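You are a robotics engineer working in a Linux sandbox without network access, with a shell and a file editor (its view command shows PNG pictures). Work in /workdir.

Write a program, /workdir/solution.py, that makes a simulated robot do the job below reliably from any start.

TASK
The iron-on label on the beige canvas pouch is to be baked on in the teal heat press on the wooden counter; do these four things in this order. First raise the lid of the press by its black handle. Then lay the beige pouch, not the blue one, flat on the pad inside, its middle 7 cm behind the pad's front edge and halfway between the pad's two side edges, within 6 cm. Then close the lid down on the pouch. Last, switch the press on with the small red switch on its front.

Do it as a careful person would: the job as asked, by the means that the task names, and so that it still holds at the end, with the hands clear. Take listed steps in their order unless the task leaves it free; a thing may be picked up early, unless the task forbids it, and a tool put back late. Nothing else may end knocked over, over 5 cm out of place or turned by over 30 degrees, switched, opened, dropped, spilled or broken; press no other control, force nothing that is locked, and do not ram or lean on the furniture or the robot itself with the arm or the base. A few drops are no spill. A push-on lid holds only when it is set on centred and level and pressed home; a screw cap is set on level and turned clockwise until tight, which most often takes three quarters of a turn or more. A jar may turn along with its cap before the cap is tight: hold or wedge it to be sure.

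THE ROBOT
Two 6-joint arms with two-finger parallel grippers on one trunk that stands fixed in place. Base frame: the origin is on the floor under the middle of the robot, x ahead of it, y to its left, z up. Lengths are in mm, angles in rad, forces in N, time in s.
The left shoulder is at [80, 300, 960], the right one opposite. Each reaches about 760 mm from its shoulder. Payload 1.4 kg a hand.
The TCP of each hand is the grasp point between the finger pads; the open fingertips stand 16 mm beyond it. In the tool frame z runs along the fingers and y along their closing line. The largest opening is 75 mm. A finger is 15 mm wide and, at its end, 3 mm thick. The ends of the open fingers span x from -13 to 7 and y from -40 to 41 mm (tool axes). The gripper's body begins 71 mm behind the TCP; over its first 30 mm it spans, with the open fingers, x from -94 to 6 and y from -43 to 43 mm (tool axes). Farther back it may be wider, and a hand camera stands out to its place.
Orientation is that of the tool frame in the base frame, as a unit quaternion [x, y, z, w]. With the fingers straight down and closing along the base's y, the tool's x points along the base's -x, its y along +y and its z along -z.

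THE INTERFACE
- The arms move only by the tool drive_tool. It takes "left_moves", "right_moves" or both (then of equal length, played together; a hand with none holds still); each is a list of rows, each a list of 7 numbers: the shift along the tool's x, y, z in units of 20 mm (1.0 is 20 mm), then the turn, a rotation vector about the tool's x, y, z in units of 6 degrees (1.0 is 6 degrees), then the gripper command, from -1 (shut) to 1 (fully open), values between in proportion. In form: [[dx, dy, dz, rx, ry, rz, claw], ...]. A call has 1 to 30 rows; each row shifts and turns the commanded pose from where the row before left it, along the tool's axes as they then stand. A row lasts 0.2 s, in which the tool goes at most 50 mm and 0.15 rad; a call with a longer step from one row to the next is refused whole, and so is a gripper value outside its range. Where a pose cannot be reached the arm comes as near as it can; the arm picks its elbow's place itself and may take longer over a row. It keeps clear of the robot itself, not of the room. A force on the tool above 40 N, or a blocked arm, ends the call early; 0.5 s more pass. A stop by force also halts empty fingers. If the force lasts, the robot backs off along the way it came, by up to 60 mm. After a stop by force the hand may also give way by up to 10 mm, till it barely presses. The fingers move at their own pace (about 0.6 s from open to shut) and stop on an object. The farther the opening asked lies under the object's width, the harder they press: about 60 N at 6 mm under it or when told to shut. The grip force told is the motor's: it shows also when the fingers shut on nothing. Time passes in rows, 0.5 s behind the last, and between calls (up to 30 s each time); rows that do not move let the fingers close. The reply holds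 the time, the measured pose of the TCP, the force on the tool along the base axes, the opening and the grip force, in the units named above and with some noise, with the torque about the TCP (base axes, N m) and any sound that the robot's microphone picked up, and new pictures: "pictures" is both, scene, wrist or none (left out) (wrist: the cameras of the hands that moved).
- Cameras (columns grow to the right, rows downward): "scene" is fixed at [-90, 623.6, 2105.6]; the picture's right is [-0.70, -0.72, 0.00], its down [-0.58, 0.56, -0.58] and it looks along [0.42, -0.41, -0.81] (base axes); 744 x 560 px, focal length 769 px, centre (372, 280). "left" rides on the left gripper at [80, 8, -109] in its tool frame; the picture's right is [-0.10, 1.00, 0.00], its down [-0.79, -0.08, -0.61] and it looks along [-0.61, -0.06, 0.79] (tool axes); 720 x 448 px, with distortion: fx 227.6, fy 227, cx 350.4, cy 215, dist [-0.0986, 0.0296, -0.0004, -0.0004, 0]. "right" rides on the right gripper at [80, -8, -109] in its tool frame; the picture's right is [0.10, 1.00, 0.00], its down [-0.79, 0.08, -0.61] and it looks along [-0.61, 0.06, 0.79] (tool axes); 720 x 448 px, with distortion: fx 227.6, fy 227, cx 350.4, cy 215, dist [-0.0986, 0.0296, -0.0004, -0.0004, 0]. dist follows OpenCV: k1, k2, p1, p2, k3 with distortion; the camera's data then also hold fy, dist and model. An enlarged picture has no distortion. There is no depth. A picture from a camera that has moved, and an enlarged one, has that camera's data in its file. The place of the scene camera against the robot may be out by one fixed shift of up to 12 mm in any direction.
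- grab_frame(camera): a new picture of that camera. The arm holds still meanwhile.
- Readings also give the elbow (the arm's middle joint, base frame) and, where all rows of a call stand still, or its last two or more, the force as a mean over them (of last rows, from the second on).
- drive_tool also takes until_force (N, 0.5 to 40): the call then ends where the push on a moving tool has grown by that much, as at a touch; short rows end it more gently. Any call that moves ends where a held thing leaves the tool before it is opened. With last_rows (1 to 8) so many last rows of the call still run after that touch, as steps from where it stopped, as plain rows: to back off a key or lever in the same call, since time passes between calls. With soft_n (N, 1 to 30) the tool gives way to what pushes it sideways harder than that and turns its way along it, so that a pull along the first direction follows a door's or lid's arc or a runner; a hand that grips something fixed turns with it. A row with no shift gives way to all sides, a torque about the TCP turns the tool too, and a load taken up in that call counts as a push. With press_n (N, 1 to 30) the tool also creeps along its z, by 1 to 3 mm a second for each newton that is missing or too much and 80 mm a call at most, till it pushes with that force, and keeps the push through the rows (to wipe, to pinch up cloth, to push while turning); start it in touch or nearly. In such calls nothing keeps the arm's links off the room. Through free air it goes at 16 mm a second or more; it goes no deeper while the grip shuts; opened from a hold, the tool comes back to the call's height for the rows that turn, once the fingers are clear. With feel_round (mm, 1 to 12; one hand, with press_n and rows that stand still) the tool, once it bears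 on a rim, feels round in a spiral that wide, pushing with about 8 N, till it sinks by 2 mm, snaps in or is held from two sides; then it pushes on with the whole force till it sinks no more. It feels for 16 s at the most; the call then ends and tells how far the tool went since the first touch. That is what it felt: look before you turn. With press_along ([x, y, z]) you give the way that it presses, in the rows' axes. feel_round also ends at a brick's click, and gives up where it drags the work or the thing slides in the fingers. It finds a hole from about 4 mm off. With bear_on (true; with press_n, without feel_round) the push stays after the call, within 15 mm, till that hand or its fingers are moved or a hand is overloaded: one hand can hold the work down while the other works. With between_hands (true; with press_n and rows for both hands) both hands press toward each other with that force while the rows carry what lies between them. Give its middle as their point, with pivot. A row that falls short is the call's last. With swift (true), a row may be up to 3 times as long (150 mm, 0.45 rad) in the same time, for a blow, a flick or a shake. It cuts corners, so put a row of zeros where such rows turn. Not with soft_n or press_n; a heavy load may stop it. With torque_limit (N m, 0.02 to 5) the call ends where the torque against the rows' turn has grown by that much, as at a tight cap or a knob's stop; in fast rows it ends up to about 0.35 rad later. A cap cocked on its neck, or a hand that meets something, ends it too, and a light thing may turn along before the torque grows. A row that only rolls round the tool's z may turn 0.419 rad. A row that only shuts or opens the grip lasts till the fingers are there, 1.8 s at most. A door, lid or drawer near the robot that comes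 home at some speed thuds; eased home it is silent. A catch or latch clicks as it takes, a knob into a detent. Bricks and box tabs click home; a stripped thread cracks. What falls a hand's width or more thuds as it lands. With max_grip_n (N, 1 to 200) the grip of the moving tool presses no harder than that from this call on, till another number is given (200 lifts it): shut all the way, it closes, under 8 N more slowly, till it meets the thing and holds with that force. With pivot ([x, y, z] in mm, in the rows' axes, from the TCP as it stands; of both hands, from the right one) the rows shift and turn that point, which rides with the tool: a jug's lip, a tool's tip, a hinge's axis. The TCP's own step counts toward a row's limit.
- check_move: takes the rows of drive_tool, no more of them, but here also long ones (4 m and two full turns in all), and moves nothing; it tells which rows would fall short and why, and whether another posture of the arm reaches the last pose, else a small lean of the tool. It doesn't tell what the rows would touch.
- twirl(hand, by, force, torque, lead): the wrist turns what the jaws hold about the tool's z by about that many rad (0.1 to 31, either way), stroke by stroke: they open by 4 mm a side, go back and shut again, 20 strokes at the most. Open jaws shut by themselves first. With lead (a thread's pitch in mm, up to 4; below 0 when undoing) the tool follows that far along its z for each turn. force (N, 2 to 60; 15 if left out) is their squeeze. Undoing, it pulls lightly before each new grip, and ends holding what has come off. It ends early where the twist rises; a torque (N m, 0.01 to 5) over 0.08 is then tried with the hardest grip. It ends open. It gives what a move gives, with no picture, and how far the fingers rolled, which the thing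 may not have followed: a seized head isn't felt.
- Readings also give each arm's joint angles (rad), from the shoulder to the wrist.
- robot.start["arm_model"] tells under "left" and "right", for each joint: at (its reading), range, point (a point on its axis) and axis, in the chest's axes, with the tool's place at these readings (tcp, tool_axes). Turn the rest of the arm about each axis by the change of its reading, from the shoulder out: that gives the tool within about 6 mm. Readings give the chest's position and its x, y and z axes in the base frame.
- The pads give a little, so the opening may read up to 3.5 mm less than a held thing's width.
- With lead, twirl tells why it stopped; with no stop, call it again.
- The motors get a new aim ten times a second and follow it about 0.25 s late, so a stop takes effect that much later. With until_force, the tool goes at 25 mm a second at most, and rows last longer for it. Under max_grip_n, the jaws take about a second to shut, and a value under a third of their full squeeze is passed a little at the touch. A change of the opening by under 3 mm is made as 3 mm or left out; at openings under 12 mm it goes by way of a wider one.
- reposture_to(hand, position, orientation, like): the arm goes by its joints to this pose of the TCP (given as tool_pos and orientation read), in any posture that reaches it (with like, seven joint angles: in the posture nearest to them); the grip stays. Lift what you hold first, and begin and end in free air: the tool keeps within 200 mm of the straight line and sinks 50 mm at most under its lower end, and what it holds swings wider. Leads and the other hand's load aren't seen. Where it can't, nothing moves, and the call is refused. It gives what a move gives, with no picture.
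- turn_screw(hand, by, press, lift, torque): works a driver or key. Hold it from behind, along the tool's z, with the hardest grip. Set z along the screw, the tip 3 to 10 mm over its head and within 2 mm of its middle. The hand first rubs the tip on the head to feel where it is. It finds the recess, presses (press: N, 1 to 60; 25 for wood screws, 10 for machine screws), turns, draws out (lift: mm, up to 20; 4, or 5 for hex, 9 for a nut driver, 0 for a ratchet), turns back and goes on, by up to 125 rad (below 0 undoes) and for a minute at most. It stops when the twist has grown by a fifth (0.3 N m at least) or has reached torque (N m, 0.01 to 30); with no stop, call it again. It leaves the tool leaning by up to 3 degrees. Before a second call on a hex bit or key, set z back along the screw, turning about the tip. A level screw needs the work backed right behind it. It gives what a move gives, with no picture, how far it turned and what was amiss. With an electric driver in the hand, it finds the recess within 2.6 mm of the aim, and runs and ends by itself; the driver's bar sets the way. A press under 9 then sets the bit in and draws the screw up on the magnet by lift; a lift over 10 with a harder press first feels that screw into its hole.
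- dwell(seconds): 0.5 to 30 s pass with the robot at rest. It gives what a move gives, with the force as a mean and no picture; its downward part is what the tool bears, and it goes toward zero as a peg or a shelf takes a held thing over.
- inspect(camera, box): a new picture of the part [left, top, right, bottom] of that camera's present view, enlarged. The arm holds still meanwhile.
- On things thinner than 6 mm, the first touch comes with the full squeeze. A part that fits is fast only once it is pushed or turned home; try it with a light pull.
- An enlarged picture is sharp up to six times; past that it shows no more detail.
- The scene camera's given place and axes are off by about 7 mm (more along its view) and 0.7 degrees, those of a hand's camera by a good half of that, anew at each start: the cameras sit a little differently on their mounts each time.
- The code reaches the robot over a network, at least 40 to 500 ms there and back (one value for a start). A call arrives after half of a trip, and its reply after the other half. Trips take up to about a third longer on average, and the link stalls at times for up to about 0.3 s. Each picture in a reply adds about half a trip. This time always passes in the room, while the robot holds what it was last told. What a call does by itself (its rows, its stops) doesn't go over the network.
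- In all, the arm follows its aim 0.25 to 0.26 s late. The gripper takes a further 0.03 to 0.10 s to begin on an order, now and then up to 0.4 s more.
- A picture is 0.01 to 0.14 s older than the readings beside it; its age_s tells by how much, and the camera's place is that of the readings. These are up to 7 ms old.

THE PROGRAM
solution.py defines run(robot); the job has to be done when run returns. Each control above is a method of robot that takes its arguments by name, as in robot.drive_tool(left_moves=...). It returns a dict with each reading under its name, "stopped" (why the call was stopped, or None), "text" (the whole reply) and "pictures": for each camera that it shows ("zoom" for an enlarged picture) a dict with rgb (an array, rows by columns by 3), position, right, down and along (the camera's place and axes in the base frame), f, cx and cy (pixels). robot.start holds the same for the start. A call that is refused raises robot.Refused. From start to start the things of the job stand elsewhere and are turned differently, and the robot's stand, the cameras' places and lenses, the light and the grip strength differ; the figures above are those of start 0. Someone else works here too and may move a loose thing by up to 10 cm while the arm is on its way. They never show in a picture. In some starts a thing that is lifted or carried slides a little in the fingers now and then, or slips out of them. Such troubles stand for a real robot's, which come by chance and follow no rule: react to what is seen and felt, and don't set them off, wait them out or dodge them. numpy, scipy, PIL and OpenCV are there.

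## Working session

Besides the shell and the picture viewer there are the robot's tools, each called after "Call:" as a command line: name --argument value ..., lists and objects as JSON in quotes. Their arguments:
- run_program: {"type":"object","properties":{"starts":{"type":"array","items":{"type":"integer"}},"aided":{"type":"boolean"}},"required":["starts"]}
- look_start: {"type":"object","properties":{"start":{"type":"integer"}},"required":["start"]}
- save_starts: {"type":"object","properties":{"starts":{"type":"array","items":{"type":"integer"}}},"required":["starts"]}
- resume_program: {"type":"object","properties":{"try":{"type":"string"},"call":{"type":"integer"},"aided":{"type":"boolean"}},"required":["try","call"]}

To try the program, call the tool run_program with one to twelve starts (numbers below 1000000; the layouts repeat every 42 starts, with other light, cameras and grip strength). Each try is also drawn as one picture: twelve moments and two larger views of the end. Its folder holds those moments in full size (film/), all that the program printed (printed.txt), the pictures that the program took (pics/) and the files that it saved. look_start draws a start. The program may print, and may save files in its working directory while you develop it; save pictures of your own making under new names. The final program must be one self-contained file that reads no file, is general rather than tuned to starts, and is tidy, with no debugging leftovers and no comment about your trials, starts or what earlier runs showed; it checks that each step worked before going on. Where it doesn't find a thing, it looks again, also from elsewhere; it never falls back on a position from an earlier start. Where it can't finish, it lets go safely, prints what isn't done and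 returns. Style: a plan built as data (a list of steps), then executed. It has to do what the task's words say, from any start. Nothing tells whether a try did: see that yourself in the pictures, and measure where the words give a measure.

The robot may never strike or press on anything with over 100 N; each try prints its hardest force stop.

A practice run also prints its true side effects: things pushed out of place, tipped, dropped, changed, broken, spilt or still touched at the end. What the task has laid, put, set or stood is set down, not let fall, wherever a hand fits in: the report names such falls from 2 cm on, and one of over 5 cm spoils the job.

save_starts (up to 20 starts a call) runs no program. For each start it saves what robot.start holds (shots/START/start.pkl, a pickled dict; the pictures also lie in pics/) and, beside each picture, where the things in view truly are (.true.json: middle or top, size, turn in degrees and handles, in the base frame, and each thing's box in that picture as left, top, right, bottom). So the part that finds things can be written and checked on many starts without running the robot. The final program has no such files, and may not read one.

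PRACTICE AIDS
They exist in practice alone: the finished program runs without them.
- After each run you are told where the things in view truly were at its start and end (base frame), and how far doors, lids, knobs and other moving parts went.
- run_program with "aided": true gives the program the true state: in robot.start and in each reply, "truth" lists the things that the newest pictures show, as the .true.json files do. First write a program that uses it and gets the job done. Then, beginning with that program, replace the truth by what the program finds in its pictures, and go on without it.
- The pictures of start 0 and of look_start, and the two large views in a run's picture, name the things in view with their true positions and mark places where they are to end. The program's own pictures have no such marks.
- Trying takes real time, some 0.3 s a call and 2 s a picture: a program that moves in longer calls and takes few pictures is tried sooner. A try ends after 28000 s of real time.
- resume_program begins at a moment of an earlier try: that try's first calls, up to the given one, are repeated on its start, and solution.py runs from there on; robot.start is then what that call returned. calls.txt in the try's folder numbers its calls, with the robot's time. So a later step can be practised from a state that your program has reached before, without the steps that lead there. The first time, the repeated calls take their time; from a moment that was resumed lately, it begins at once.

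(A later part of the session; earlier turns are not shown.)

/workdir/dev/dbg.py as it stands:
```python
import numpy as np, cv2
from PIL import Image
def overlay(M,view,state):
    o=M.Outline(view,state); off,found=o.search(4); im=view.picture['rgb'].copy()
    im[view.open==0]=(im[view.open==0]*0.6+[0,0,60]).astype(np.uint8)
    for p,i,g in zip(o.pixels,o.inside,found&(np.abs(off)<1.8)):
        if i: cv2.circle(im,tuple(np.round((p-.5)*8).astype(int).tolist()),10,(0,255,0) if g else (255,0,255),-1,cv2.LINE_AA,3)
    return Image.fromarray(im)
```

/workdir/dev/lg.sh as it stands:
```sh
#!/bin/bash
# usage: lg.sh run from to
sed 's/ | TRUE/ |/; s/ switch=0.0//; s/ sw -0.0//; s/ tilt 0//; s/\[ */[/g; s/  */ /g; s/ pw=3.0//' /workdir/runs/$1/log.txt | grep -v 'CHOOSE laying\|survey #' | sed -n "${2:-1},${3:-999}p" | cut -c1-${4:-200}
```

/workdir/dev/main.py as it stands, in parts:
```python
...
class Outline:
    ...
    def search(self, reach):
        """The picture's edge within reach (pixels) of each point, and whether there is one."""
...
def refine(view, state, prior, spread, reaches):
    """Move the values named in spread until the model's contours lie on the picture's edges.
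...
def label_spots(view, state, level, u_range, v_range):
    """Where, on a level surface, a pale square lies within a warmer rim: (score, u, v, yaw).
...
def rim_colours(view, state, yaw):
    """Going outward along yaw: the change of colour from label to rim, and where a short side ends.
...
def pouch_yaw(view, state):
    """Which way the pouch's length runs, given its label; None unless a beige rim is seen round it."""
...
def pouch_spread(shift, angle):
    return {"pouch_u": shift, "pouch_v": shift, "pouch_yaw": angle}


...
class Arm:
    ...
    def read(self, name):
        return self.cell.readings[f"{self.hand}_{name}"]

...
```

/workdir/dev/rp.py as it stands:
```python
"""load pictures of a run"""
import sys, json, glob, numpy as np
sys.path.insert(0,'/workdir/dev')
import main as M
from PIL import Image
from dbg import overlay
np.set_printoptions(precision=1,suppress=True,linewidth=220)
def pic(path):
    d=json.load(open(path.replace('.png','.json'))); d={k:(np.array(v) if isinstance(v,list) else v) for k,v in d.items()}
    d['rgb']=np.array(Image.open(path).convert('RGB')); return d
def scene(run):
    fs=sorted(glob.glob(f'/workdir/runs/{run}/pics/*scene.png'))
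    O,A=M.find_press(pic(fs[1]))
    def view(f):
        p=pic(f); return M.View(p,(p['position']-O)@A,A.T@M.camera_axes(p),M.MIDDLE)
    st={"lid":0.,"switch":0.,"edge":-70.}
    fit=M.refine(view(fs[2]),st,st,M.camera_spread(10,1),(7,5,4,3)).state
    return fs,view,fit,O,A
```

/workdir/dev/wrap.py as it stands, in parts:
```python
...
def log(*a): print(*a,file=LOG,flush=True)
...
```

```bash
cd /workdir; n=$(dev/lg.sh 027_start38 | grep -n 'lay the beige' | head -1 | cut -d: -f1); dev/lg.sh 027_start38 $n $((n+52)) 215
```

```text
===== lay the beige pouch on the pad
 SETTLE #25 left dt 2.8 moved [0.2 0. -0.5] [0. 0.1 0.1] dj [0. 0.1 0. 0. 0. 0.1] fk-read [-0.1 -0.1 0.9] [0.1 -0.1 -0. ]
 #26 l t=60 foll/travel p [-309.9 333.8 246.9] err [-0.5 -0.7 0.3] [0.2 -0.4 0.3] w 56.6 F [3. 0. 2.] lead [-0.3 -0.4 0.1 0.7 -0.5 -0.5] m 0.93 | lid 50.8 pouch [23. -304. 3.] yaw 33
CHOOSE gaze 1.87 (right 1 40 45 220) base 0.73 margin 0.90 cpu 0.0
 #28 r t=64 foll/travel p [-55.4 -430.4 153. ] err [-2. 0.2 -2.5] [0.2 1.2 0. ] w 0.0 F [-2. -0. 1.] lead [0.3 0.3 0.1 -0.9 -0.4 0.3] m 0.89 | lid 50.8 pouch [23. -304. 3.] yaw 33
LOOK #30 right d [0.3 -11.1 6.7 -2.7 -2.6 0. ] tot [0.3 -11.1 6.7] [-2.7 -2.6 0. ] good 179/187 label 39/39 lid=51.2 pu=23.1 pv=-305.8 pyaw=33.2 | lid 50.8 pouch [23. -304. 3.] yaw 33
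CHOOSE gaze 0.74 (right 1 40 45 220) base 0.73 margin 0.87 cpu 0.0
CHOOSE pinch_from 8.87 ((-25.9 -337.1 3.0) right -1 -15 4 15) base 6.94 margin 0.21 cpu 1.8
CHOOSE stroke 1.15 (right 1 15 59) base 0.05 margin 0.43 cpu 0.1
 #31 r t=71 foll/travel p [-35.9 -318.6 154. ] err [-0.6 -0.2 -3.4] [-0. 0.7 0.1] w 0.0 F [-9. -4. -4.] lead [0.5 0.4 -0.3 0.1 0.6 0.4] m 0.43 | lid 50.8 pouch [23. -304. 3.] yaw 33
LOOK #33 right d [0. 3.6 2.1 0.2 -0.2 0.3] tot [0.3 -7.6 8.7] [-2.5 -2.8 0.3] good 122/160 label 40/40 lid=50.7 pu=23.7 pv=-305.4 pyaw=33.1 | lid 50.8 pouch [23. -304. 3.] yaw 33
CHOOSE stroke 0.05 (right 1 15 59) base 0.05 margin 0.43 cpu 0.0
 #34 r t=75 foll/reach p [14.5 -306.9 46.6] err [-0.5 -2.3 -5.1] [-0.4 0.6 -0.4] w 0.0 F [-7. -2. -1.] lead [-0.1 0.2 -0.3 -0.8 0.4 -0.3] m 0.43 | lid 50.8 pouch [56. -346. 3.] yaw 24
LOOK #36 right d [-0.4 0.4 -2.2 0.3 0.1 0.3] tot [-0. -7.1 6.6] [-2.2 -2.7 0.6] good 62/98 label 0/0 lid=50.7 | lid 50.8 pouch [56. -346. 3.] yaw 24
!!! lay the beige pouch on the pad: the pouch is not where it was; looking again
 #37 r t=83 foll/travel p [-304.4 -734.4 250.5] err [-2.5 0. 2. ] [-0.4 0.3 -0.8] w 0.0 F [3. -1. 4.] lead [-0.5 -0.6 0.8 0. -0.6 -0.3] m 0.93 | lid 50.8 pouch [56. -346. 3.] yaw 24
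CHOOSE gaze 1.93 (left -1 -60 45 220) base 0.73 margin 0.48 cpu 0.0
 #40 l t=89 foll/travel p [-5. -147.1 152.3] err [-1.9 -1.9 -3.3] [-0.1 0.2 -0.1] w 0.0 F [-11. 2. -5.] lead [-0.1 1. -1.5 1.3 -0.5 0. ] m 0.50 | lid 50.8 pouch [56. -346. 3.] yaw 24
LOOK #42 left d [1.8 -3.9 -3.8 2.5 0.4 2.5] tot [0.9 -6.2 0.9] [0.1 -0. 2. ] good 208/251 label 40/40 lid=50.7 pu=56.4 pv=-346.4 pyaw=23.6 | lid 50.8 pouch [56. -346. 3.] yaw 24
CHOOSE gaze 0.74 (left -1 -60 45 220) base 0.73 margin 0.49 cpu 0.0
CHOOSE pinch_from 9.04 ((-25.9 -354.7 3.0) right -1 -15 4 30) base 7.27 margin 0.23 cpu 2.4
CHOOSE stroke 1.20 (right -1 0 59) base 0.00 margin 0.51 cpu 0.0
 #43 l t=99 foll/travel p [-309.9 330. 243.6] err [-2.3 -0.5 0.8] [0.5 -0. 0.2] w 0.0 F [3. 1. 4.] lead [-0.1 -0.2 0.2 -0.4 0.1 -0.1] m 0.92 | lid 50.8 pouch [56. -346. 3.] yaw 24
 #44 r t=104 foll/travel p [-3.7 -350.1 153.7] err [-0.4 -0.7 -3.7] [-0.1 0.6 -0. ] w 0.0 F [1. 1. 0.] lead [0.3 0.3 -0.2 0. 0.5 -0.3] m 0.50 | lid 50.8 pouch [56. -346. 3.] yaw 24
LOOK #46 right d [-5. 9.1 2.7 0.7 0.1 0.2] tot [-5.1 2. 9.3] [-1.4 -2.6 0.8] good 175/177 label 40/40 lid=50.9 pu=56.1 pv=-346.9 pyaw=24.1 | lid 50.8 pouch [56. -346. 3.] yaw 24
CHOOSE stroke 0.00 (right -1 0 59) base 0.00 margin 0.52 cpu 0.0
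 #47 r t=108 foll/reach p [48.5 -349.9 49.5] err [0.7 -0. -2.2] [0.2 0.1 -0.1] w 0.0 F [4. 2. 2.] lead [-0.1 0.3 -0. -0.6 -0. -0.5] m 0.60 | lid 50.8 pouch [56. -346. 3.] yaw 24
LOOK #49 right d [-0. -0.1 -0.7 -0.3 -0. 0.2] tot [-5.1 1.9 8.6] [-1.7 -2.6 1. ] good 154/156 label 30/30 lid=51.1 pu=56.1 pv=-347.3 pyaw=24.2 | lid 50.8 pouch [56. -346. 3.] yaw 24
 #50 r t=110 foll/reach p [48.2 -351.1 28.5] err [0.3 -0.7 -3.2] [0.1 0.1 -0.2] w 0.0 F [1. 0. 2.] lead [-0.1 0.4 0.5 -0.3 0.3 -0. ] m 0.66 | lid 50.8 pouch [56. -346. 3.] yaw 24
 #51 r t=112 foll/reach p [45.3 -350.2 29.4] err [-2.6 0.1 -2.3] [-0.3 0.8 0.2] w 0.0 F [-1. -0. -2.] lead [0.2 -1.1 -0.1 -0.6 0.1 -0.1] m 0.66 | lid 50.8 pouch [56. -346. 3.] yaw 24
 #52 r t=112 foll/reach p [47.1 -351.7 30.1] err [-0.8 -1.4 -1.6] [0.1 0.1 -0.2] w 0.0 F [1. 1. 0.] lead [-0. -1.2 0.2 -0.4 0.4 0.1] m 0.67 | lid 50.8 pouch [56. -346. 3.] yaw 24
 #54 r t=120 foll/slide_ p [-35.5 -357.1 44.5] err [-1.3 0.6 -2.2] [0.2 0.7 -0.2] w 0.0 F [-4. -3. -2.] lead [0.2 -1.1 -0.2 -0.1 0.8 -0.1] m 0.91 | lid 50.8 pouch [-20. -351. 3.] yaw 24
 #55 r t=122 foll/slide_ p [-86.1 -359.3 159. ] err [-0.5 -1.6 1.6] [0.2 0.1 -0. ] w 0.0 F [-2. -2. -5.] lead [0.6 -0.9 -0.5 0.1 1.2 0.4] m 0.64 | lid 50.8 pouch [-20. -351. 3.] yaw 24
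LOOK #57 right d [0.8 1.5 0.4 0.4 0.1 -0.4] tot [-4.3 3.4 9. ] [-1.3 -2.5 0.6] good 165/168 label 40/40 lid=51.1 pu=-19.7 pv=-350.0 pyaw=24.0 | lid 50.8 pouch [-20. -351. 3.] yaw 24
CHOOSE pinch_from 5.36 (None right -1 -15 4 15) base 3.23 margin 0.22 cpu 1.8
CHOOSE pinch 5.36 (right -1 -15 4 15) base 3.23 margin 0.22 cpu 0.2
 #58 r t=132 foll/travel p [-143.8 -324. 141.2] err [-1.8 -0.6 1.2] [0.5 0.5 -0.1] w 40.2 F [2. 1. -1.] lead [0.5 0.2 0.8 -3.2 0.9 -2. ] m 0.28 | lid 50.8 pouch [-20. -351. 3.] yaw 24
LOOK #60 right d [-6.1 -3. -0.6 0.4 0.8 -2. ] tot [-10.4 0.4 8.4] [-0.9 -1.7 -1.4] good 106/117 label 40/40 lid=50.8 pu=-19.4 pv=-350.6 pyaw=24.0 | lid 50.8 pouch [-20. -351. 3.] yaw 24
CHOOSE pinch 4.93 (right -1 -15 4 30) base 4.20 margin 0.20 cpu 0.2
 #61 r t=135 foll/reach p [-141.7 -306.4 84.5] err [-0.5 2.9 -0.7] [0. 0.6 0.3] w 40.2 F [-4. -3. 4.] lead [0.2 1.1 0. -3.3 -0.2 -2.1] m 0.30 | lid 50.8 pouch [-20. -351. 3.] yaw 24
LOOK #63 right d [-0.5 -0.8 0.5 0.1 0.1 -0.2] tot [-10.8 -0.4 8.9] [-0.8 -1.5 -1.6] good 117/140 label 40/40 lid=50.9 pu=-19.4 pv=-350.4 pyaw=24.0 | lid 50.8 pouch [-20. -351. 3.] yaw 24
 #64 r t=138 foll/reach p [-142. -310.3 4.9] err [-0.6 -1.4 -1.2] [-0.2 0.2 -0.1] w 40.2 F [-1. -0. 5.] lead [-0.1 1.2 -0.7 -1.5 -0.1 -1.1] m 0.16 | lid 50.8 pouch [-24. -351. 20.] yaw 26 tilt 21
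 #65 r t=140 foll/reach p [-99.4 -321.6 -1. ] err [-0.7 -1.1 -4. ] [-0.6 0.8 -0.3] w 40.2 F [-3. -0. 2.] lead [-0.1 0.9 -0.6 -0.5 -0.3 -1.1] m 0.17 | lid 50.8 pouch [-91. -388. -57.] yaw 115 tilt 74
 #66 ['heard: thud']
 #66 r t=142 foll/reach p [-99.1 -318.9 4.5] err [-0.5 1.6 1.5] [0. 0.1 0.2] w 40.2 F [1. 1. -3.] lead [0. -0.4 -0. -1.2 -0.3 -0.9] m 0.17 | lid 50.8 pouch [-94. -380. -847.] yaw 80
 #67 r t=143 foll/reach p [-100.3 -323.2 16.8] err [-1.6 -2.7 -0.3] [-0.6 1. -0.1] w 40.2 F [1. 1. -2.] lead [-0.1 0.1 -0.2 -1.2 0. -1.3] m 0.22 | lid 50.8 pouch [-94. -380. -847.] yaw 80
 #68 r t=144 foll/reach p [-99.7 -320.5 17.8] err [-1. -0. 0.7] [-0. 0.2 0.1] w 40.2 F [-2. -2. 3.] lead [0.1 1.2 -0.8 -1.4 0.4 -1. ] m 0.20 | lid 50.8 pouch [-94. -380. -847.] yaw 80
 #69 r t=145 grip/carry_ p [-99.6 -320.4 17.9] err [0. 0. 0.] [0. 0. 0.] w 0.0 F [-1. -2. 2.] lead [0.1 1.2 -0.8 -1.2 0.4 -1. ] m 0.20 | lid 50.8 pouch [-94. -380. -847.] yaw 80
!!! lay the beige pouch on the pad: the pouch is not between the fingers; looking again
 #70 r t=146 grip/let_go p [-99.6 -320.4 17.9] err [0. 0. 0.] [0. 0. 0.] w 40.2 F [-1. -1. 2.] lead [0.1 1.2 -0.8 -1.2 0.4 -0.9] m 0.20 | lid 50.8 pouch [-94. -380. -847.] yaw 80
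 #71 r t=147 let_/clear_ p [-143.7 -310.2 19.8] err [-1.3 -1.3 -1.2] [0.1 0.9 -0.1] w 40.2 F [1. 0. -3.] lead [0.2 0.2 0.1 -2.3 0.5 -1.6] m 0.25 | lid 50.8 pouch [-94. -380. -847.] yaw 80
 #73 r t=156 foll/travel p [-312.7 -726.9 254.4] err [0. 0.7 3.5] [-0.4 0. -0.1] w 40.2 F [-1. 1. -5.] lead [-0.5 -0.7 0.1 0. -0.9 -0.4] m 0.93 | lid 50.8 pouch [-94. -380. -847.] yaw 80
CHOOSE pinch_from 6.29 (None right -1 -15 4 30) base 4.21 margin 0.19 cpu 1.9
```

```bash
cd /workdir; for r in 33 37 41; do echo "#### $r"; dev/lg.sh 027_start$r 1 999 200 | grep -B5 '^!!! lay' | grep -v '^CHOOSE stroke'; done
```

```text
#### 33
 #62 r t=129 foll/reach p [6.3 -48. 115.1] err [-2.6 2.2 -0.9] [0. 0.4 -0.2] w 4.0 F [-1. -2. -2.] lead [-0.7 -0.9 -0.7 0.7 -1. -0.2] m 0.54 | lid 53.2 pouch [64. 16. 84.] yaw 169 tilt 3
 #63 r t=131 foll/reach p [7.1 -49.8 100.6] err [-1.8 0.4 22.6] [1.9 -2.4 0.2] w 4.0 F [-5. -6. 4.] lead [-0.9 2.1 -0.6 1.3 -1. 0.6] m 0.52 | lid 53.1 pouch [65. 17. 78.] yaw 169 tilt 1
 #64 r t=135 foll/reach p [7.8 -50.1 99.6] err [-1.1 0.1 21.6] [2.2 -2.3 0.3] w 4.0 F [-9. -9. 6.] lead [-0.9 2.3 -0.3 3. -0.4 1.1] m 0.53 | lid 53.1 pouch [65. 17. 79.] yaw 169 tilt 1
 #65 r t=138 foll/reach p [7.7 -50.6 99.7] err [-1.2 -0.4 21.7] [2.6 -2.3 0.2] w 4.0 F [-1. -0. 3.] lead [-0.9 2.2 0.6 3.6 0.2 1.1] m 0.53 | lid 53.1 pouch [65. 17. 79.] yaw 169 tilt 1
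 #66 r t=140 foll/reach p [7.4 -50.8 99.7] err [-1.5 -0.6 21.7] [3. -2.4 0.2] w 4.0 F [-5. -5. 5.] lead [-0.9 2.2 0. 4. 0.2 1. ] m 0.53 | lid 53.0 pouch [64. 17. 79.] yaw 169 tilt 1
!!! lay the beige pouch on the pad: the right hand does not get there; looking again
--
 #73 l t=160 foll/travel p [-7. -8. 223.9] err [0.3 -0.8 -2.9] [-0.2 0.2 -0.2] w 0.0 F [-6. 0. -5.] lead [0.2 0.8 -1.2 1.1 -0.2 0.3] m 0.59 | lid 53.0 pouch [65. 17. 78.] yaw 169
LOOK #75 left d [9.2 -8.3 7. -2.3 0.9 0.5] tot [11.9 0.7 -1.5] [-1.2 2.8 3.5] good 227/255 label 36/36 lid=53.6 pu=65.7 pv=17.1 pyaw=169.2 pw=78.0 | lid 53.0 pouch [65. 17. 78.] yaw 169
 #76 l t=163 foll/reach p [55.7 14.7 120.3] err [-0.6 0.6 -5.6] [-0.1 0.5 0.2] w 0.0 F [-8. -1. -2.] lead [-0.2 0.5 0. -0. 0.1 -0.3] m 0.65 | lid 53.0 pouch [65. 17. 78.] yaw 169
LOOK #78 left d [-1.1 -3.3 -0.5 -0.3 -0.3 -0.1] tot [10.7 -2.6 -2. ] [-1.5 2.5 3.3] good 155/181 label 26/33 lid=52.8 pu=60.9 pv=-5.5 pyaw=169.5 pw=78.0 | lid 53.0 pouch [65. 17. 78.] yaw 169
!!! lay the beige pouch on the pad: the pouch has been moved; looking again
--
 #81 l t=177 foll/travel p [0.7 -1.1 230. ] err [-0.4 0.2 -2.4] [0.2 0.2 -0.2] w 0.0 F [-7. 1. -5.] lead [0.2 0.8 -0.9 0.6 0.3 -0.2] m 0.46 | lid 53.0 pouch [65. 17. 78.] yaw 169
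LOOK #83 left d [-12.1 4.4 -3.7 0.6 0.2 0.1] tot [-1.4 1.8 -5.7] [-0.9 2.8 3.5] good 165/203 label 25/40 lid=53.6 pu=62.0 pv=-4.3 pyaw=169.6 pw=78.0 | lid 53.0 pouch [65. 17. 78.] yaw 169
 #84 l t=181 foll/reach p [52.5 -1.8 122.4] err [-0.1 -0.4 -3.5] [0.2 0.7 -0.1] w 0.0 F [-4. 0. 0.] lead [-0.2 0.3 0.8 -0.9 -0.4 -0.3] m 0.51 | lid 53.0 pouch [65. 17. 78.] yaw 169
LOOK #86 left d [0. -1.5 -2.8 -0.6 -0.1 -0.5] tot [-1.4 0.3 -8.6] [-1.4 2.6 2.9] good 172/194 label 33/33 lid=52.8 pu=65.4 pv=18.0 pyaw=169.3 pw=78.0 | lid 53.0 pouch [65. 17. 78.] yaw 169
!!! lay the beige pouch on the pad: the pouch has been moved; looking again
--
 #89 l t=195 foll/travel p [-4.7 -20.2 224.7] err [1. -1.2 -2.2] [-0.1 0.3 0.2] w 0.0 F [-7. 3. -5.] lead [0.1 0.3 -0.1 0.2 0.3 -0.6] m 0.52 | lid 53.0 pouch [65. 17. 78.] yaw 169
LOOK #91 left d [0.8 1.3 1.9 0.5 -0.8 0.2] tot [-0.5 1.6 -6.7] [-1. 1.8 3.1] good 196/248 label 24/40 lid=53.6 pu=61.5 pv=-3.9 pyaw=169.6 pw=78.0 | lid 53.0 pouch [65. 17. 78.] yaw 169
 #92 l t=198 foll/reach p [52. -3.6 124.2] err [0.4 -0.2 -1.8] [0.2 0.1 0.1] w 0.0 F [-0. -1. 2.] lead [-0.3 0.5 0.6 -0.4 -0.4 -0.6] m 0.75 | lid 53.0 pouch [65. 17. 78.] yaw 169
LOOK #94 left d [-0.2 -2.8 -0.1 -0.1 0.1 -0.3] tot [-0.7 -1.2 -6.7] [-1. 2. 2.8] good 205/236 label 34/34 lid=52.8 pu=65.8 pv=17.5 pyaw=169.2 pw=78.0 | lid 53.0 pouch [65. 17. 78.] yaw 169
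!!! lay the beige pouch on the pad: the pouch has been moved; looking again
#### 37
LOOK #28 right d [-1.8 2. -10.6 -3.3 1.9 2.2] tot [-1.8 2. -10.6] [-3.3 1.9 2.2] good 182/182 label 40/40 lid=49.3 pu=105.0 pv=-304.8 pyaw=92.0 | lid 49.2 pouch [105. -304. 3.] yaw 92
 #29 r t=67 foll/reach p [93.3 -303.2 46. ] err [-3.4 4.6 -5.7] [0.1 0.5 0.2] w 0.0 F [-10. -4. -1.] lead [-0.8 1.5 -1.6 0. -0.1 -0. ] m 0.37 | lid 49.2 pouch [47. -290. 3.] yaw 91
 #30 r t=69 foll/reach p [96.1 -310. 47.7] err [-0.7 -2.2 -4. ] [-0.3 0.4 -0.2] w 0.0 F [-11. -4. -2.] lead [-0.7 1.3 -1.6 0.7 0.1 -0.2] m 0.36 | lid 49.2 pouch [39. -289. 3.] yaw 91
LOOK #32 right d [-0. 1.8 0.3 -0.2 0.2 0.4] tot [-1.8 3.8 -10.3] [-3.5 2.1 2.6] good 142/146 label 28/28 lid=49.6 pu=39.0 pv=-289.7 pyaw=91.7 | lid 49.2 pouch [39. -289. 3.] yaw 91
!!! lay the beige pouch on the pad: the pouch has been moved; looking again
#### 41
 #66 l t=147 foll/travel p [2.4 -23.6 226.5] err [-0.3 0.6 -0.4] [-0.1 0.2 -0.1] w 0.0 F [-1. -1. 0.] lead [-0.2 0.7 -0.5 0.3 -0.1 0.3] m 0.35 | lid 46.4 pouch [82. -1. 78.] yaw 152
LOOK #68 left d [6.7 -1.3 -10.2 1.1 -0.1 -0.3] tot [7.8 3.9 20.5] [0.3 -6.9 -0.5] good 213/271 label 26/40 lid=47.0 pu=71.5 pv=-20.9 pyaw=151.5 pw=78.0 | lid 46.4 pouch [82. -1. 78.] yaw 152
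 #69 l t=151 foll/reach p [63.7 -25.6 130.6] err [1.6 -1.7 4.7] [-0. -0.7 -0. ] w 0.0 F [-5. 0. 0.] lead [-0.3 1. 0. -0.5 -0.4 -0.4] m 0.35 | lid 46.4 pouch [82. -1. 78.] yaw 152
LOOK #71 left d [-1.4 -0.8 -0.7 0.4 -0.2 0.2] tot [6.4 3.1 19.8] [0.7 -7.1 -0.3] good 171/215 label 27/27 lid=46.3 pu=82.1 pv=-0.5 pyaw=151.7 pw=78.0 | lid 46.4 pouch [82. -1. 78.] yaw 152
!!! lay the beige pouch on the pad: the pouch has been moved; looking again
```

```bash
cd /workdir/dev; grep survey ../runs/027_start38/log.txt | cut -c1-150 | head -12; cat > t17.py <<'E'
from rp import *
fs,view,fit,O,A=scene('027_start38'); print(O)
for f in fs[2:10]:
    v=view(f); st={**fit,'lid':0. if f==fs[2] else 51.}
    sp=M.label_spots(v,st,6,(-150,520),(-800,200)); print(f[-14:],np.round(sp,1).tolist())
    for _,u,vv,yaw in sp[:1]:
        g={**st,**dict(zip(M.POUCH_KEYS,(u,vv,3,yaw)))}
        m=M.refine(v,g,g,M.pouch_spread(40,15),(12,9,7,5,4)); lab=m.good[m.names=='label']; print('    label',lab.sum(),len(lab),[round(m.state[k],1) for k in M.POUCH_KEYS],M.pouch_yaw(v,m.state))
        for q in range(4):
            c=M.rim_colours(v,m.state,m.state['pouch_yaw']+90*q); print('       ',None if c is None else np.round(c,3).tolist())
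    if f==fs[3]: break
Image.open(fs[2]).crop((300,300,620,560)).resize((960,780)).save('v1.png')
E
OMP_NUM_THREADS=1 python t17.py
```

```text
  survey #3 True lid=0.0 switch=0.0 pu=22.8 pv=-303.7 pw=3.0 pyaw=32.8  | TRUE lid -0.0 sw -0.0 pouch [  23. -304.    3.] yaw 33 tilt 0
  survey #9 True lid=0.0 switch=0.0 pu=22.8 pv=-303.7 pw=3.0 pyaw=32.8  | TRUE lid -0.0 sw -0.0 pouch [  23. -304.    3.] yaw 33 tilt 0
  survey #12 True lid=0.0 pu=22.8 pv=-303.7 pyaw=32.8 switch=0.0 pw=3.0  | TRUE lid -0.0 sw -0.0 pouch [  23. -304.    3.] yaw 33 tilt 0
  survey #23 False lid=50.7 pu=22.8 pv=-303.7 pyaw=32.8 switch=0.0 pw=3.0  | TRUE lid 50.8 sw -0.0 pouch [  23. -304.    3.] yaw 33 tilt 0
  survey #27 False lid=50.7 switch=0.0  | TRUE lid 50.8 sw -0.0 pouch [  23. -304.    3.] yaw 33 tilt 0
  survey #29 False lid=50.7 switch=0.0  | TRUE lid 50.8 sw -0.0 pouch [  23. -304.    3.] yaw 33 tilt 0
  survey #32 False lid=50.8 pu=23.1 pv=-305.8 pyaw=33.2 switch=0.0 pw=3.0  | TRUE lid 50.8 sw -0.0 pouch [  23. -304.    3.] yaw 33 tilt 0
  survey #35 False lid=50.7 pu=23.7 pv=-305.4 pyaw=33.1 switch=0.0 pw=3.0  | TRUE lid 50.8 sw -0.0 pouch [  56. -346.    3.] yaw 24 tilt 0
  survey #38 False lid=50.7 switch=0.0  | TRUE lid 50.8 sw -0.0 pouch [  56. -346.    3.] yaw 24 tilt 0
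  survey #39 False lid=50.8 switch=0.0  | TRUE lid 50.8 sw -0.0 pouch [  56. -346.    3.] yaw 24 tilt 0
  survey #41 False lid=50.7 switch=0.0  | TRUE lid 50.8 sw -0.0 pouch [  56. -346.    3.] yaw 24 tilt 0
  survey #45 False lid=50.7 pu=56.4 pv=-346.4 pyaw=23.6 switch=0.0 pw=3.0  | TRUE lid 50.8 sw -0.0 pouch [  56. -346.    3.] yaw 24 tilt 0
[550.9 193.4 854. ]
/002_scene.png [[2.0, 22.0, -304.0, 30.0], [0.7, 14.0, -508.0, 0.0], [0.7, 354.0, -396.0, 0.0]]
    label 33 33 [np.float64(22.8), np.float64(-303.7), 3, np.float64(32.9)] 32.89670289417606
        [[-0.2590000033378601, -0.3409999907016754, -0.49799999594688416], [-0.00800000037997961, -0.007000000216066837, -0.006000000052154064]]
        [[-0.2370000034570694, -0.3179999887943268, -0.4659999907016754], [-0.09200000017881393, -0.20000000298023224, -0.3490000069141388]]
        [[-0.23999999463558197, -0.32100000977516174, -0.47099998593330383], [-0.00800000037997961, -0.013000000268220901, -0.014999999664723873]]
        [[-0.25200000405311584, -0.33500000834465027, -0.49300000071525574], [0.012000000104308128, -0.10100000351667404, -0.2770000100135803]]
/003_scene.png [[2.0, 22.0, -304.0, 30.0], [0.7, 14.0, -508.0, 0.0], [0.7, 354.0, -396.0, 0.0]]
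    label 15 15 [np.float64(23.1), np.float64(-303.7), 3, np.float64(33.1)] None
        None
        [[-0.23499999940395355, -0.3160000145435333, -0.46799999475479126], [-0.09399999678134918, -0.20200000703334808, -0.35199999809265137]]
        [[-0.2460000067949295, -0.3269999921321869, -0.4749999940395355], [-0.0020000000949949026, -0.00800000037997961, -0.009999999776482582]]
        None
```

```bash
cd /workdir/dev; cat > t18.py <<'E'
import glob,re,sys,numpy as np
for d in sorted(glob.glob('/workdir/runs/%s_*'%sys.argv[1])):
    L=open(d+'/log.txt').read().split('\n')
    for i,l in enumerate(L):
        if 'grip/let_go' in l and ' w 3' in l and re.search(r'pouch \[.* (7\d|8\d|9\d)\.\]',l):
            k=max(j for j in range(i) if 'foll/reach' in L[j]); lk=max(j for j in range(i) if L[j].startswith('LOOK')); nk=min([j for j in range(i,len(L)) if L[j].startswith('LOOK')]+[len(L)-1])
            lay=[x for x in L[:i] if 'CHOOSE laying' in x][-1].split('(')[1].split(')')[0]
            g=lambda s,p:(re.search(p,s).group(1) if re.search(p,s) else '?')
            sq=lambda s:re.sub(r' +',' ',s)
            print(d[-11:],lay,'| p',sq(g(L[k],r' p \[(.*?)\]')),'err',sq(g(L[k],r'err \[(.*?)\]')),'| true',sq(g(L[k],r'pouch (.*)')),'| open',sq(g(l,r' p \[(.*?)\]')).split()[-1],'| after',sq(g(L[nk],r'pouch \[(.*?)\]')),'| good',g(L[lk],r'good (\S+)'),'next d',sq(g(L[nk],r' d \[(.*?)\]')))
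E
python t18.py '02[057]'; python - <<'E'
from PIL import Image
import glob
fs=sorted(glob.glob('/workdir/runs/027_start38/pics/*scene.png'))
a=Image.open(fs[7]).convert('RGB'); b=Image.open('/workdir/runs/027_start33/ov083.jpg'); b=b.resize((900,560))
o=Image.new('RGB',(1644,560)); o.paste(a,(0,0)); o.paste(b,(744,0)); o.save('/workdir/dev/v1.png')
E
grep "survey #\(74\|77\|82\|85\|90\)" ../runs/027_start33/log.txt | cut -c1-120;  grep "survey #\(67\|70\)" ../runs/027_start41/log.txt | cut -c1-120
```

```text
020_start10 0 0 | p  6.1 -19.1 80.4 err -0.9 1.4 2.4 | true [87. 0. 79.] yaw 176 tilt 1 | open 79.3 | after 87. -1. 78. | good 131/155 next d  1.6 -1.1 -0.7 -0.3 -0.5 -0.5
020_start11 30 4 | p  4.5 -39.4 86.9 err -1.1 -0.3 -2.4 | true [67. 0. 85.] yaw 43 tilt 4 | open 88. | after 67. 0. 78. | good 143/171 next d  1. 0.8 -0.5 -0.2 -0.1 0. 
020_start12 20 0 | p  5.1 -14. 78.9 err -0.5 1.1 0.9 | true [78. -1. 79.] yaw 133 tilt 1 | open 80.5 | after 77. -1. 78. | good 95/109 next d  2.3 -1.3 1.4 0.1 -0.3 -0.2
020_start13 30 0 | p  6.3 -44.3 79.1 err 0.7 1.2 1.1 | true [83. 21. 80.] yaw 75 tilt 1 | open 77.8 | after 82. 21. 78. | good 116/161 next d -2.1 1.9 0.6 0. -0.4 -0.1
020_start14 10 0 | p  6.2 -23.3 75.1 err  0.2 -0.5 -2.9 | true [87. -3. 79.] yaw 167 tilt 1 | open 74.6 | after 87. -3. 78. | good 117/139 next d  2. -1. 0.4 0.1 -0.4 -0.3
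020_start15 10 0 | p  6.9 -31.1 76.2 err  0.9 -1. -1.8 | true [99. 12. 81.] yaw 54 tilt 0 | open 79.5 | after 100. 12. 78. | good 137/198 next d -0.8 1.2 -0.9 0.1 0.2 0.2
020_start16 20 0 | p  7. -22. 81.1 err  1.5 -0.5 3.1 | true [87. 3. 79.] yaw 155 tilt 1 | open 82.9 | after 87. 3. 78. | good 115/132 next d -2.1 4. -1.1 0.1 0. 0.1
020_start17 30 0 | p  3.9 -26.3 77.1 err -1.7 0.1 -0.9 | true [78. 5. 80.] yaw 22 tilt 1 | open 76.6 | after 78. 5. 78. | good 87/129 next d -1.1 7.5 -0. 0.2 0. 0.7
020_start18 20 0 | p  3.6 -12.1 75.9 err -2. 1.9 -2.1 | true [80. -1. 79.] yaw 135 tilt 1 | open 76.5 | after 80. -3. 78. | good 78/98 next d  3. -1.8 2. 0. -0.3 -0.2
020_start19 20 0 | p  4. -4.8 79.4 err -1.5 1.3 1.4 | true [94. -3. 79.] yaw 140 tilt 1 | open 78.7 | after 94. -3. 78. | good 106/122 next d  1.4 -2.6 -0.1 0. -0.4 0. 
020_start20 10 0 | p  4.8 -33.5 80.2 err -1.2 0.7 2.2 | true [77. 0. 78.] yaw 9 tilt 0 | open 80.4 | after 77. 1. 78. | good 134/165 next d -1. 1.1 -0.2 -0.1 -0.2 -0.1
/020_start6 10 0 | p  4.5 -43. 77.  err -1.5 0.6 -1.  | true [68. -1. 78.] yaw 99 tilt 1 | open 82.7 | after 68. 0. 78. | good 140/170 next d  2. 0.7 1.9 -0.2 -0.5 -0.7
025_start21 10 0 | p  4.7 -34.3 80.3 err -1.3 0.8 2.3 | true [81. -1. 78.] yaw 177 tilt 0 | open 82.2 | after 81. -1. 78. | good 142/177 next d  2.2 -2.7 0.1 -0.3 -0.6 -0.9
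025_start23 10 0 | p  6.7 -21.3 81.1 err  0.7 -0.1 3.1 | true [87. 3. 78.] yaw 61 tilt 0 | open 83. | after 87. 3. 78. | good 109/132 next d -1.2 0.8 -0.1 -0.1 -0.3 0. 
025_start27 30 0 | p  8.3 -33.8 76.1 err  2.6 1.5 -1.9 | true [85. 1. 80.] yaw 161 tilt 1 | open 76.4 | after 84. 1. 78. | good 82/113 next d -2.3 0.6 0.7 -0.2 -0.2 -0.8
025_start28 20 0 | p  3.7 -31. 76.5 err -1.8 2.6 -1.5 | true [78. 0. 78.] yaw 9 tilt 1 | open 76.7 | after 78. -1. 78. | good 122/141 next d  0.2 -1. -0.3 0.3 0.1 -0. 
025_start29 20 0 | p  5.8 -27. 78.4 err  0.2 -0.2 0.4 | true [71. -3. 81.] yaw 117 tilt 0 | open 93.2 | after 59. -8. 78. | good 95/116 next d  1.4 -3.2 -0.9 0.5 0.1 -0.2
025_start30 20 0 | p  3.2 -45.2 77.5 err -2.3 2. -0.5 | true [71. 2. 80.] yaw 10 tilt 1 | open 79.6 | after 71. 1. 78. | good 134/156 next d  0.5 1.7 -0.4 -0.2 -0.6 0.1
025_start31 20 0 | p  5.1 -45. 77.3 err -0.5 -0.9 -0.7 | true [70. -1. 78.] yaw 29 tilt 0 | open 78.9 | after 71. 0. 78. | good 134/154 next d  2.5 -1.6 1.6 0. -0.5 -0.3
025_start32 30 0 | p  3.9 -59.3 76.8 err -1.8 0.9 -1.2 | true [60. 1. 78.] yaw 94 tilt 0 | open 80.6 | after 60. 1. 78. | good 117/157 next d -0.2 1.6 -0.7 -0.3 -0.4 0.1
025_start33 60 0 | p  5.1 -39.4 103.7 err -3.8 3. 25.7 | true [95. 26. 81.] yaw 164 tilt 2 | open 104.7 | after  31. -32. 140. | good 79/139 next d  -0.9 11.3 -16.6 0. 3.6 0.1
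027_start25 0 0 | p  5.7 -13. 78.3 err -1.3 2.5 0.3 | true [71. 4. 80.] yaw 79 tilt 0 | open 77.5 | after 71. 4. 78. | good 119/160 next d  1. 2.2 -0.5 -0.2 0.1 -0.2
/027_start3 60 0 | p  8. -49.4 80.  err -0.9 -1.2 2.  | true [70. -3. 78.] yaw 156 tilt 0 | open 93.3 | after 67. -2. 78. | good 120/139 next d -0.6 0.3 1.5 0.1 -0.2 -0. 
027_start33 60 0 | p  7.4 -50.8 99.7 err -1.5 -0.6 21.7 | true [64. 17. 79.] yaw 169 tilt 1 | open 104.7 | after 65. 17. 78. | good 65/137 next d  9.2 -8.3 7. -2.3 0.9 0.5
027_start34 10 0 | p  3.9 -34.3 78.4 err -2.1 0.6 0.4 | true [73. 2. 78.] yaw 43 tilt 0 | open 78.5 | after 74. 3. 78. | good 120/158 next d -1.5 1.4 -1.2 -0.3 -0.3 -0.2
027_start35 10 0 | p  5.2 -31.6 80.6 err -0.8 1. 2.6 | true [80. 0. 78.] yaw 151 tilt 0 | open 82.1 | after 80. 0. 78. | good 145/176 next d  2.4 -0.5 1. -0.3 -0.9 -0.4
027_start36 30 0 | p  4.9 -46.2 77.9 err -0.8 -0.4 -0.1 | true [77. -2. 78.] yaw 52 tilt 0 | open 79.4 | after 77. -2. 78. | good 99/125 next d  2. -2.8 0.4 -0. -0.4 -0.4
027_start37 20 4 | p  4. -25.8 87.2 err -1.6 -0.9 -1.8 | true [68. -4. 85.] yaw 125 tilt 5 | open 89.4 | after 68. -5. 78. | good 138/163 next d  1.5 0.1 -2.3 -0.4 0.4 0.3
027_start39 20 0 | p  6.8 -13.6 80.6 err  1.2 -1.9 2.6 | true [88. 0. 78.] yaw 36 tilt 0 | open 83.9 | after 89. 1. 78. | good 86/100 next d -1.1 0.7 0.1 0.1 -0.1 0.2
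027_start40 10 0 | p  4. -34.7 76.8 err -2.1 0.3 -1.2 | true [82. -2. 81.] yaw 73 tilt 1 | open 75.4 | after 82. -2. 78. | good 132/159 next d  2.9 -2.9 2. -0.1 -0.7 -0.3
027_start41 30 4 | p  4.8 -25.5 90.3 err -0.9 -1.5 0.8 | true [81. -1. 85.] yaw 151 tilt 4 | open 88.5 | after 82. -1. 78. | good 133/161 next d  2.9 -0.3 -3.8 -1. 0.4 0. 
  survey #74 True lid=52.8 switch=0.0 pu=64.9 pv=17.4 pw=78.0 pyaw=169.4  | TRUE lid 53.0 sw -0.0 pouch [65. 17. 78.] ya
  survey #77 True lid=52.8 pu=60.8 pv=-4.4 pyaw=169.7 switch=0.0 pw=78.0  | TRUE lid 53.0 sw -0.0 pouch [65. 17. 78.] ya
  survey #82 True lid=52.8 pu=60.9 pv=-4.4 pyaw=170.0 switch=0.0 pw=78.0  | TRUE lid 53.0 sw -0.0 pouch [65. 17. 78.] ya
  survey #85 False lid=52.8 pu=62.0 pv=-4.3 pyaw=169.6 switch=0.0 pw=78.0  | TRUE lid 53.0 sw -0.0 pouch [65. 17. 78.] y
  survey #90 True lid=52.8 pu=60.9 pv=-4.4 pyaw=170.2 switch=0.0 pw=78.0  | TRUE lid 53.0 sw -0.0 pouch [65. 17. 78.] ya
  survey #67 True lid=46.3 pu=71.2 pv=-19.6 pyaw=150.7 switch=0.0 pw=78.0  | TRUE lid 46.4 sw -0.0 pouch [82. -1. 78.] y
  survey #70 False lid=46.3 pu=71.5 pv=-20.9 pyaw=151.5 switch=0.0 pw=78.0  | TRUE lid 46.4 sw -0.0 pouch [82. -1. 78.] 
```

View /workdir/dev/v1.png

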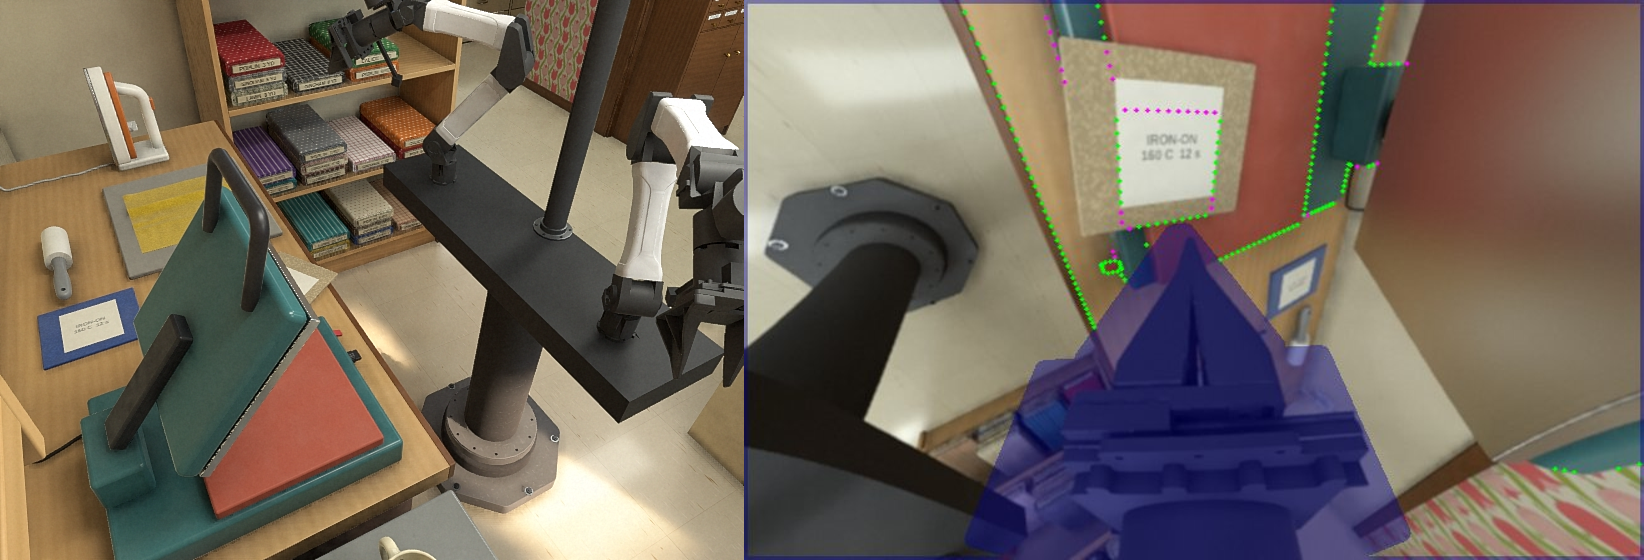

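```bash
cd /workdir/dev; ./lg.sh 027_start33 1 999 200 | grep -n -B4 -A3 'good 65/137' | cut -c1-190; ls ../runs/027_start33/pics/*right.png; ls ../runs/027_start33/ov*; python - <<'E'
from PIL import Image
import glob
a=Image.open(glob.glob('/workdir/runs/027_start33/ov06[01].jpg')[0]); print(a.size); a.save('/workdir/dev/v1.png')
E
```

```text
56- #55 r t=118 grip/carry_ p [-97.1 -258.2 31. ] err [0. 0. 0.] [0. 0. 0.] w 4.3 F [2. 2. -2.] lead [-0.9 -0.1 -0. 0.6 -0.5 0.9] m 0.35 | lid 53.2 pouch [-21. -288. 13.] yaw 108 tilt 6
57- #56 r t=121 foll/carry_ p [-36.9 -256.5 134.7] err [-0.9 0.4 -5.5] [-0.4 1.1 -0. ] w 4.0 F [-2. -2. -3.] lead [-0.9 -0.9 -0.3 -1.6 -0.3 -1.5] m 0.47 | lid 53.2 pouch [37. -283. 107.] yaw
58- #57 r t=124 foll/reach p [2.7 -46.2 112.5] err [-6.2 4. -3.5] [-0.7 0.6 0.3] w 4.0 F [-8. -9. 1.] lead [-0.9 1.1 -1.1 0.1 -0.7 -0.7] m 0.53 | lid 53.2 pouch [68. 8. 81.] yaw 168 tilt 2
59- #58 r t=125 foll/reach p [7.1 -48.8 113.1] err [-1.8 1.4 -2.9] [-0.2 0.7 0.3] w 4.0 F [-4. -4. 2.] lead [-0.9 0.9 -1.3 -0.7 -0.4 -0.2] m 0.54 | lid 53.2 pouch [72. 6. 81.] yaw 169 tilt 2
60:LOOK #60 right d [8.1 -12.3 -5.6 1.9 -1.5 -0.8] tot [30.5 -21.6 -11.2] [-5.5 0.9 0.3] good 65/137 label 0/0 lid=53.0 | lid 53.2 pouch [72. 6. 81.] yaw 169 tilt 2
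61- #61 r t=128 foll/reach p [5.7 -47.7 114.3] err [-3.2 2.5 -1.7] [0.1 -0.1 -0.2] w 4.0 F [0. -1. -3.] lead [-0.3 -1. -1.3 0.9 -0.4 -0.3] m 0.54 | lid 53.2 pouch [64. 15. 83.] yaw 169 tilt 
62- #62 r t=129 foll/reach p [6.3 -48. 115.1] err [-2.6 2.2 -0.9] [0. 0.4 -0.2] w 4.0 F [-1. -2. -2.] lead [-0.7 -0.9 -0.7 0.7 -1. -0.2] m 0.54 | lid 53.2 pouch [64. 16. 84.] yaw 169 tilt 3
63- #63 r t=131 foll/reach p [7.1 -49.8 100.6] err [-1.8 0.4 22.6] [1.9 -2.4 0.2] w 4.0 F [-5. -6. 4.] lead [-0.9 2.1 -0.6 1.3 -1. 0.6] m 0.52 | lid 53.1 pouch [65. 17. 78.] yaw 169 tilt 1
../runs/027_start33/pics/000_right.png
../runs/027_start33/pics/051_right.png
../runs/027_start33/pics/055_right.png
../runs/027_start33/pics/073_right.png
../runs/027_start33/ov009.jpg
../runs/027_start33/ov012.jpg
../runs/027_start33/ov023.jpg
../runs/027_start33/ov027.jpg
../runs/027_start33/ov030.jpg
../runs/027_start33/ov036.jpg
../runs/027_start33/ov041.jpg
../runs/027_start33/ov045.jpg
../runs/027_start33/ov060.jpg
../runs/027_start33/ov075.jpg
../runs/027_start33/ov078.jpg
../runs/027_start33/ov083.jpg
../runs/027_start33/ov086.jpg
../runs/027_start33/ov091.jpg
../runs/027_start33/ov094.jpg
../runs/027_start33/ov099.jpg
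../runs/027_start33/ov102.jpg
../runs/027_start33/ov110.jpg
../runs/027_start33/ov113.jpg
../runs/027_start33/ov116.jpg
../runs/027_start33/ov127.jpg
../runs/027_start33/ov130.jpg
../runs/027_start33/ov134.jpg
../runs/027_start33/ov143.jpg
(720, 448)
```

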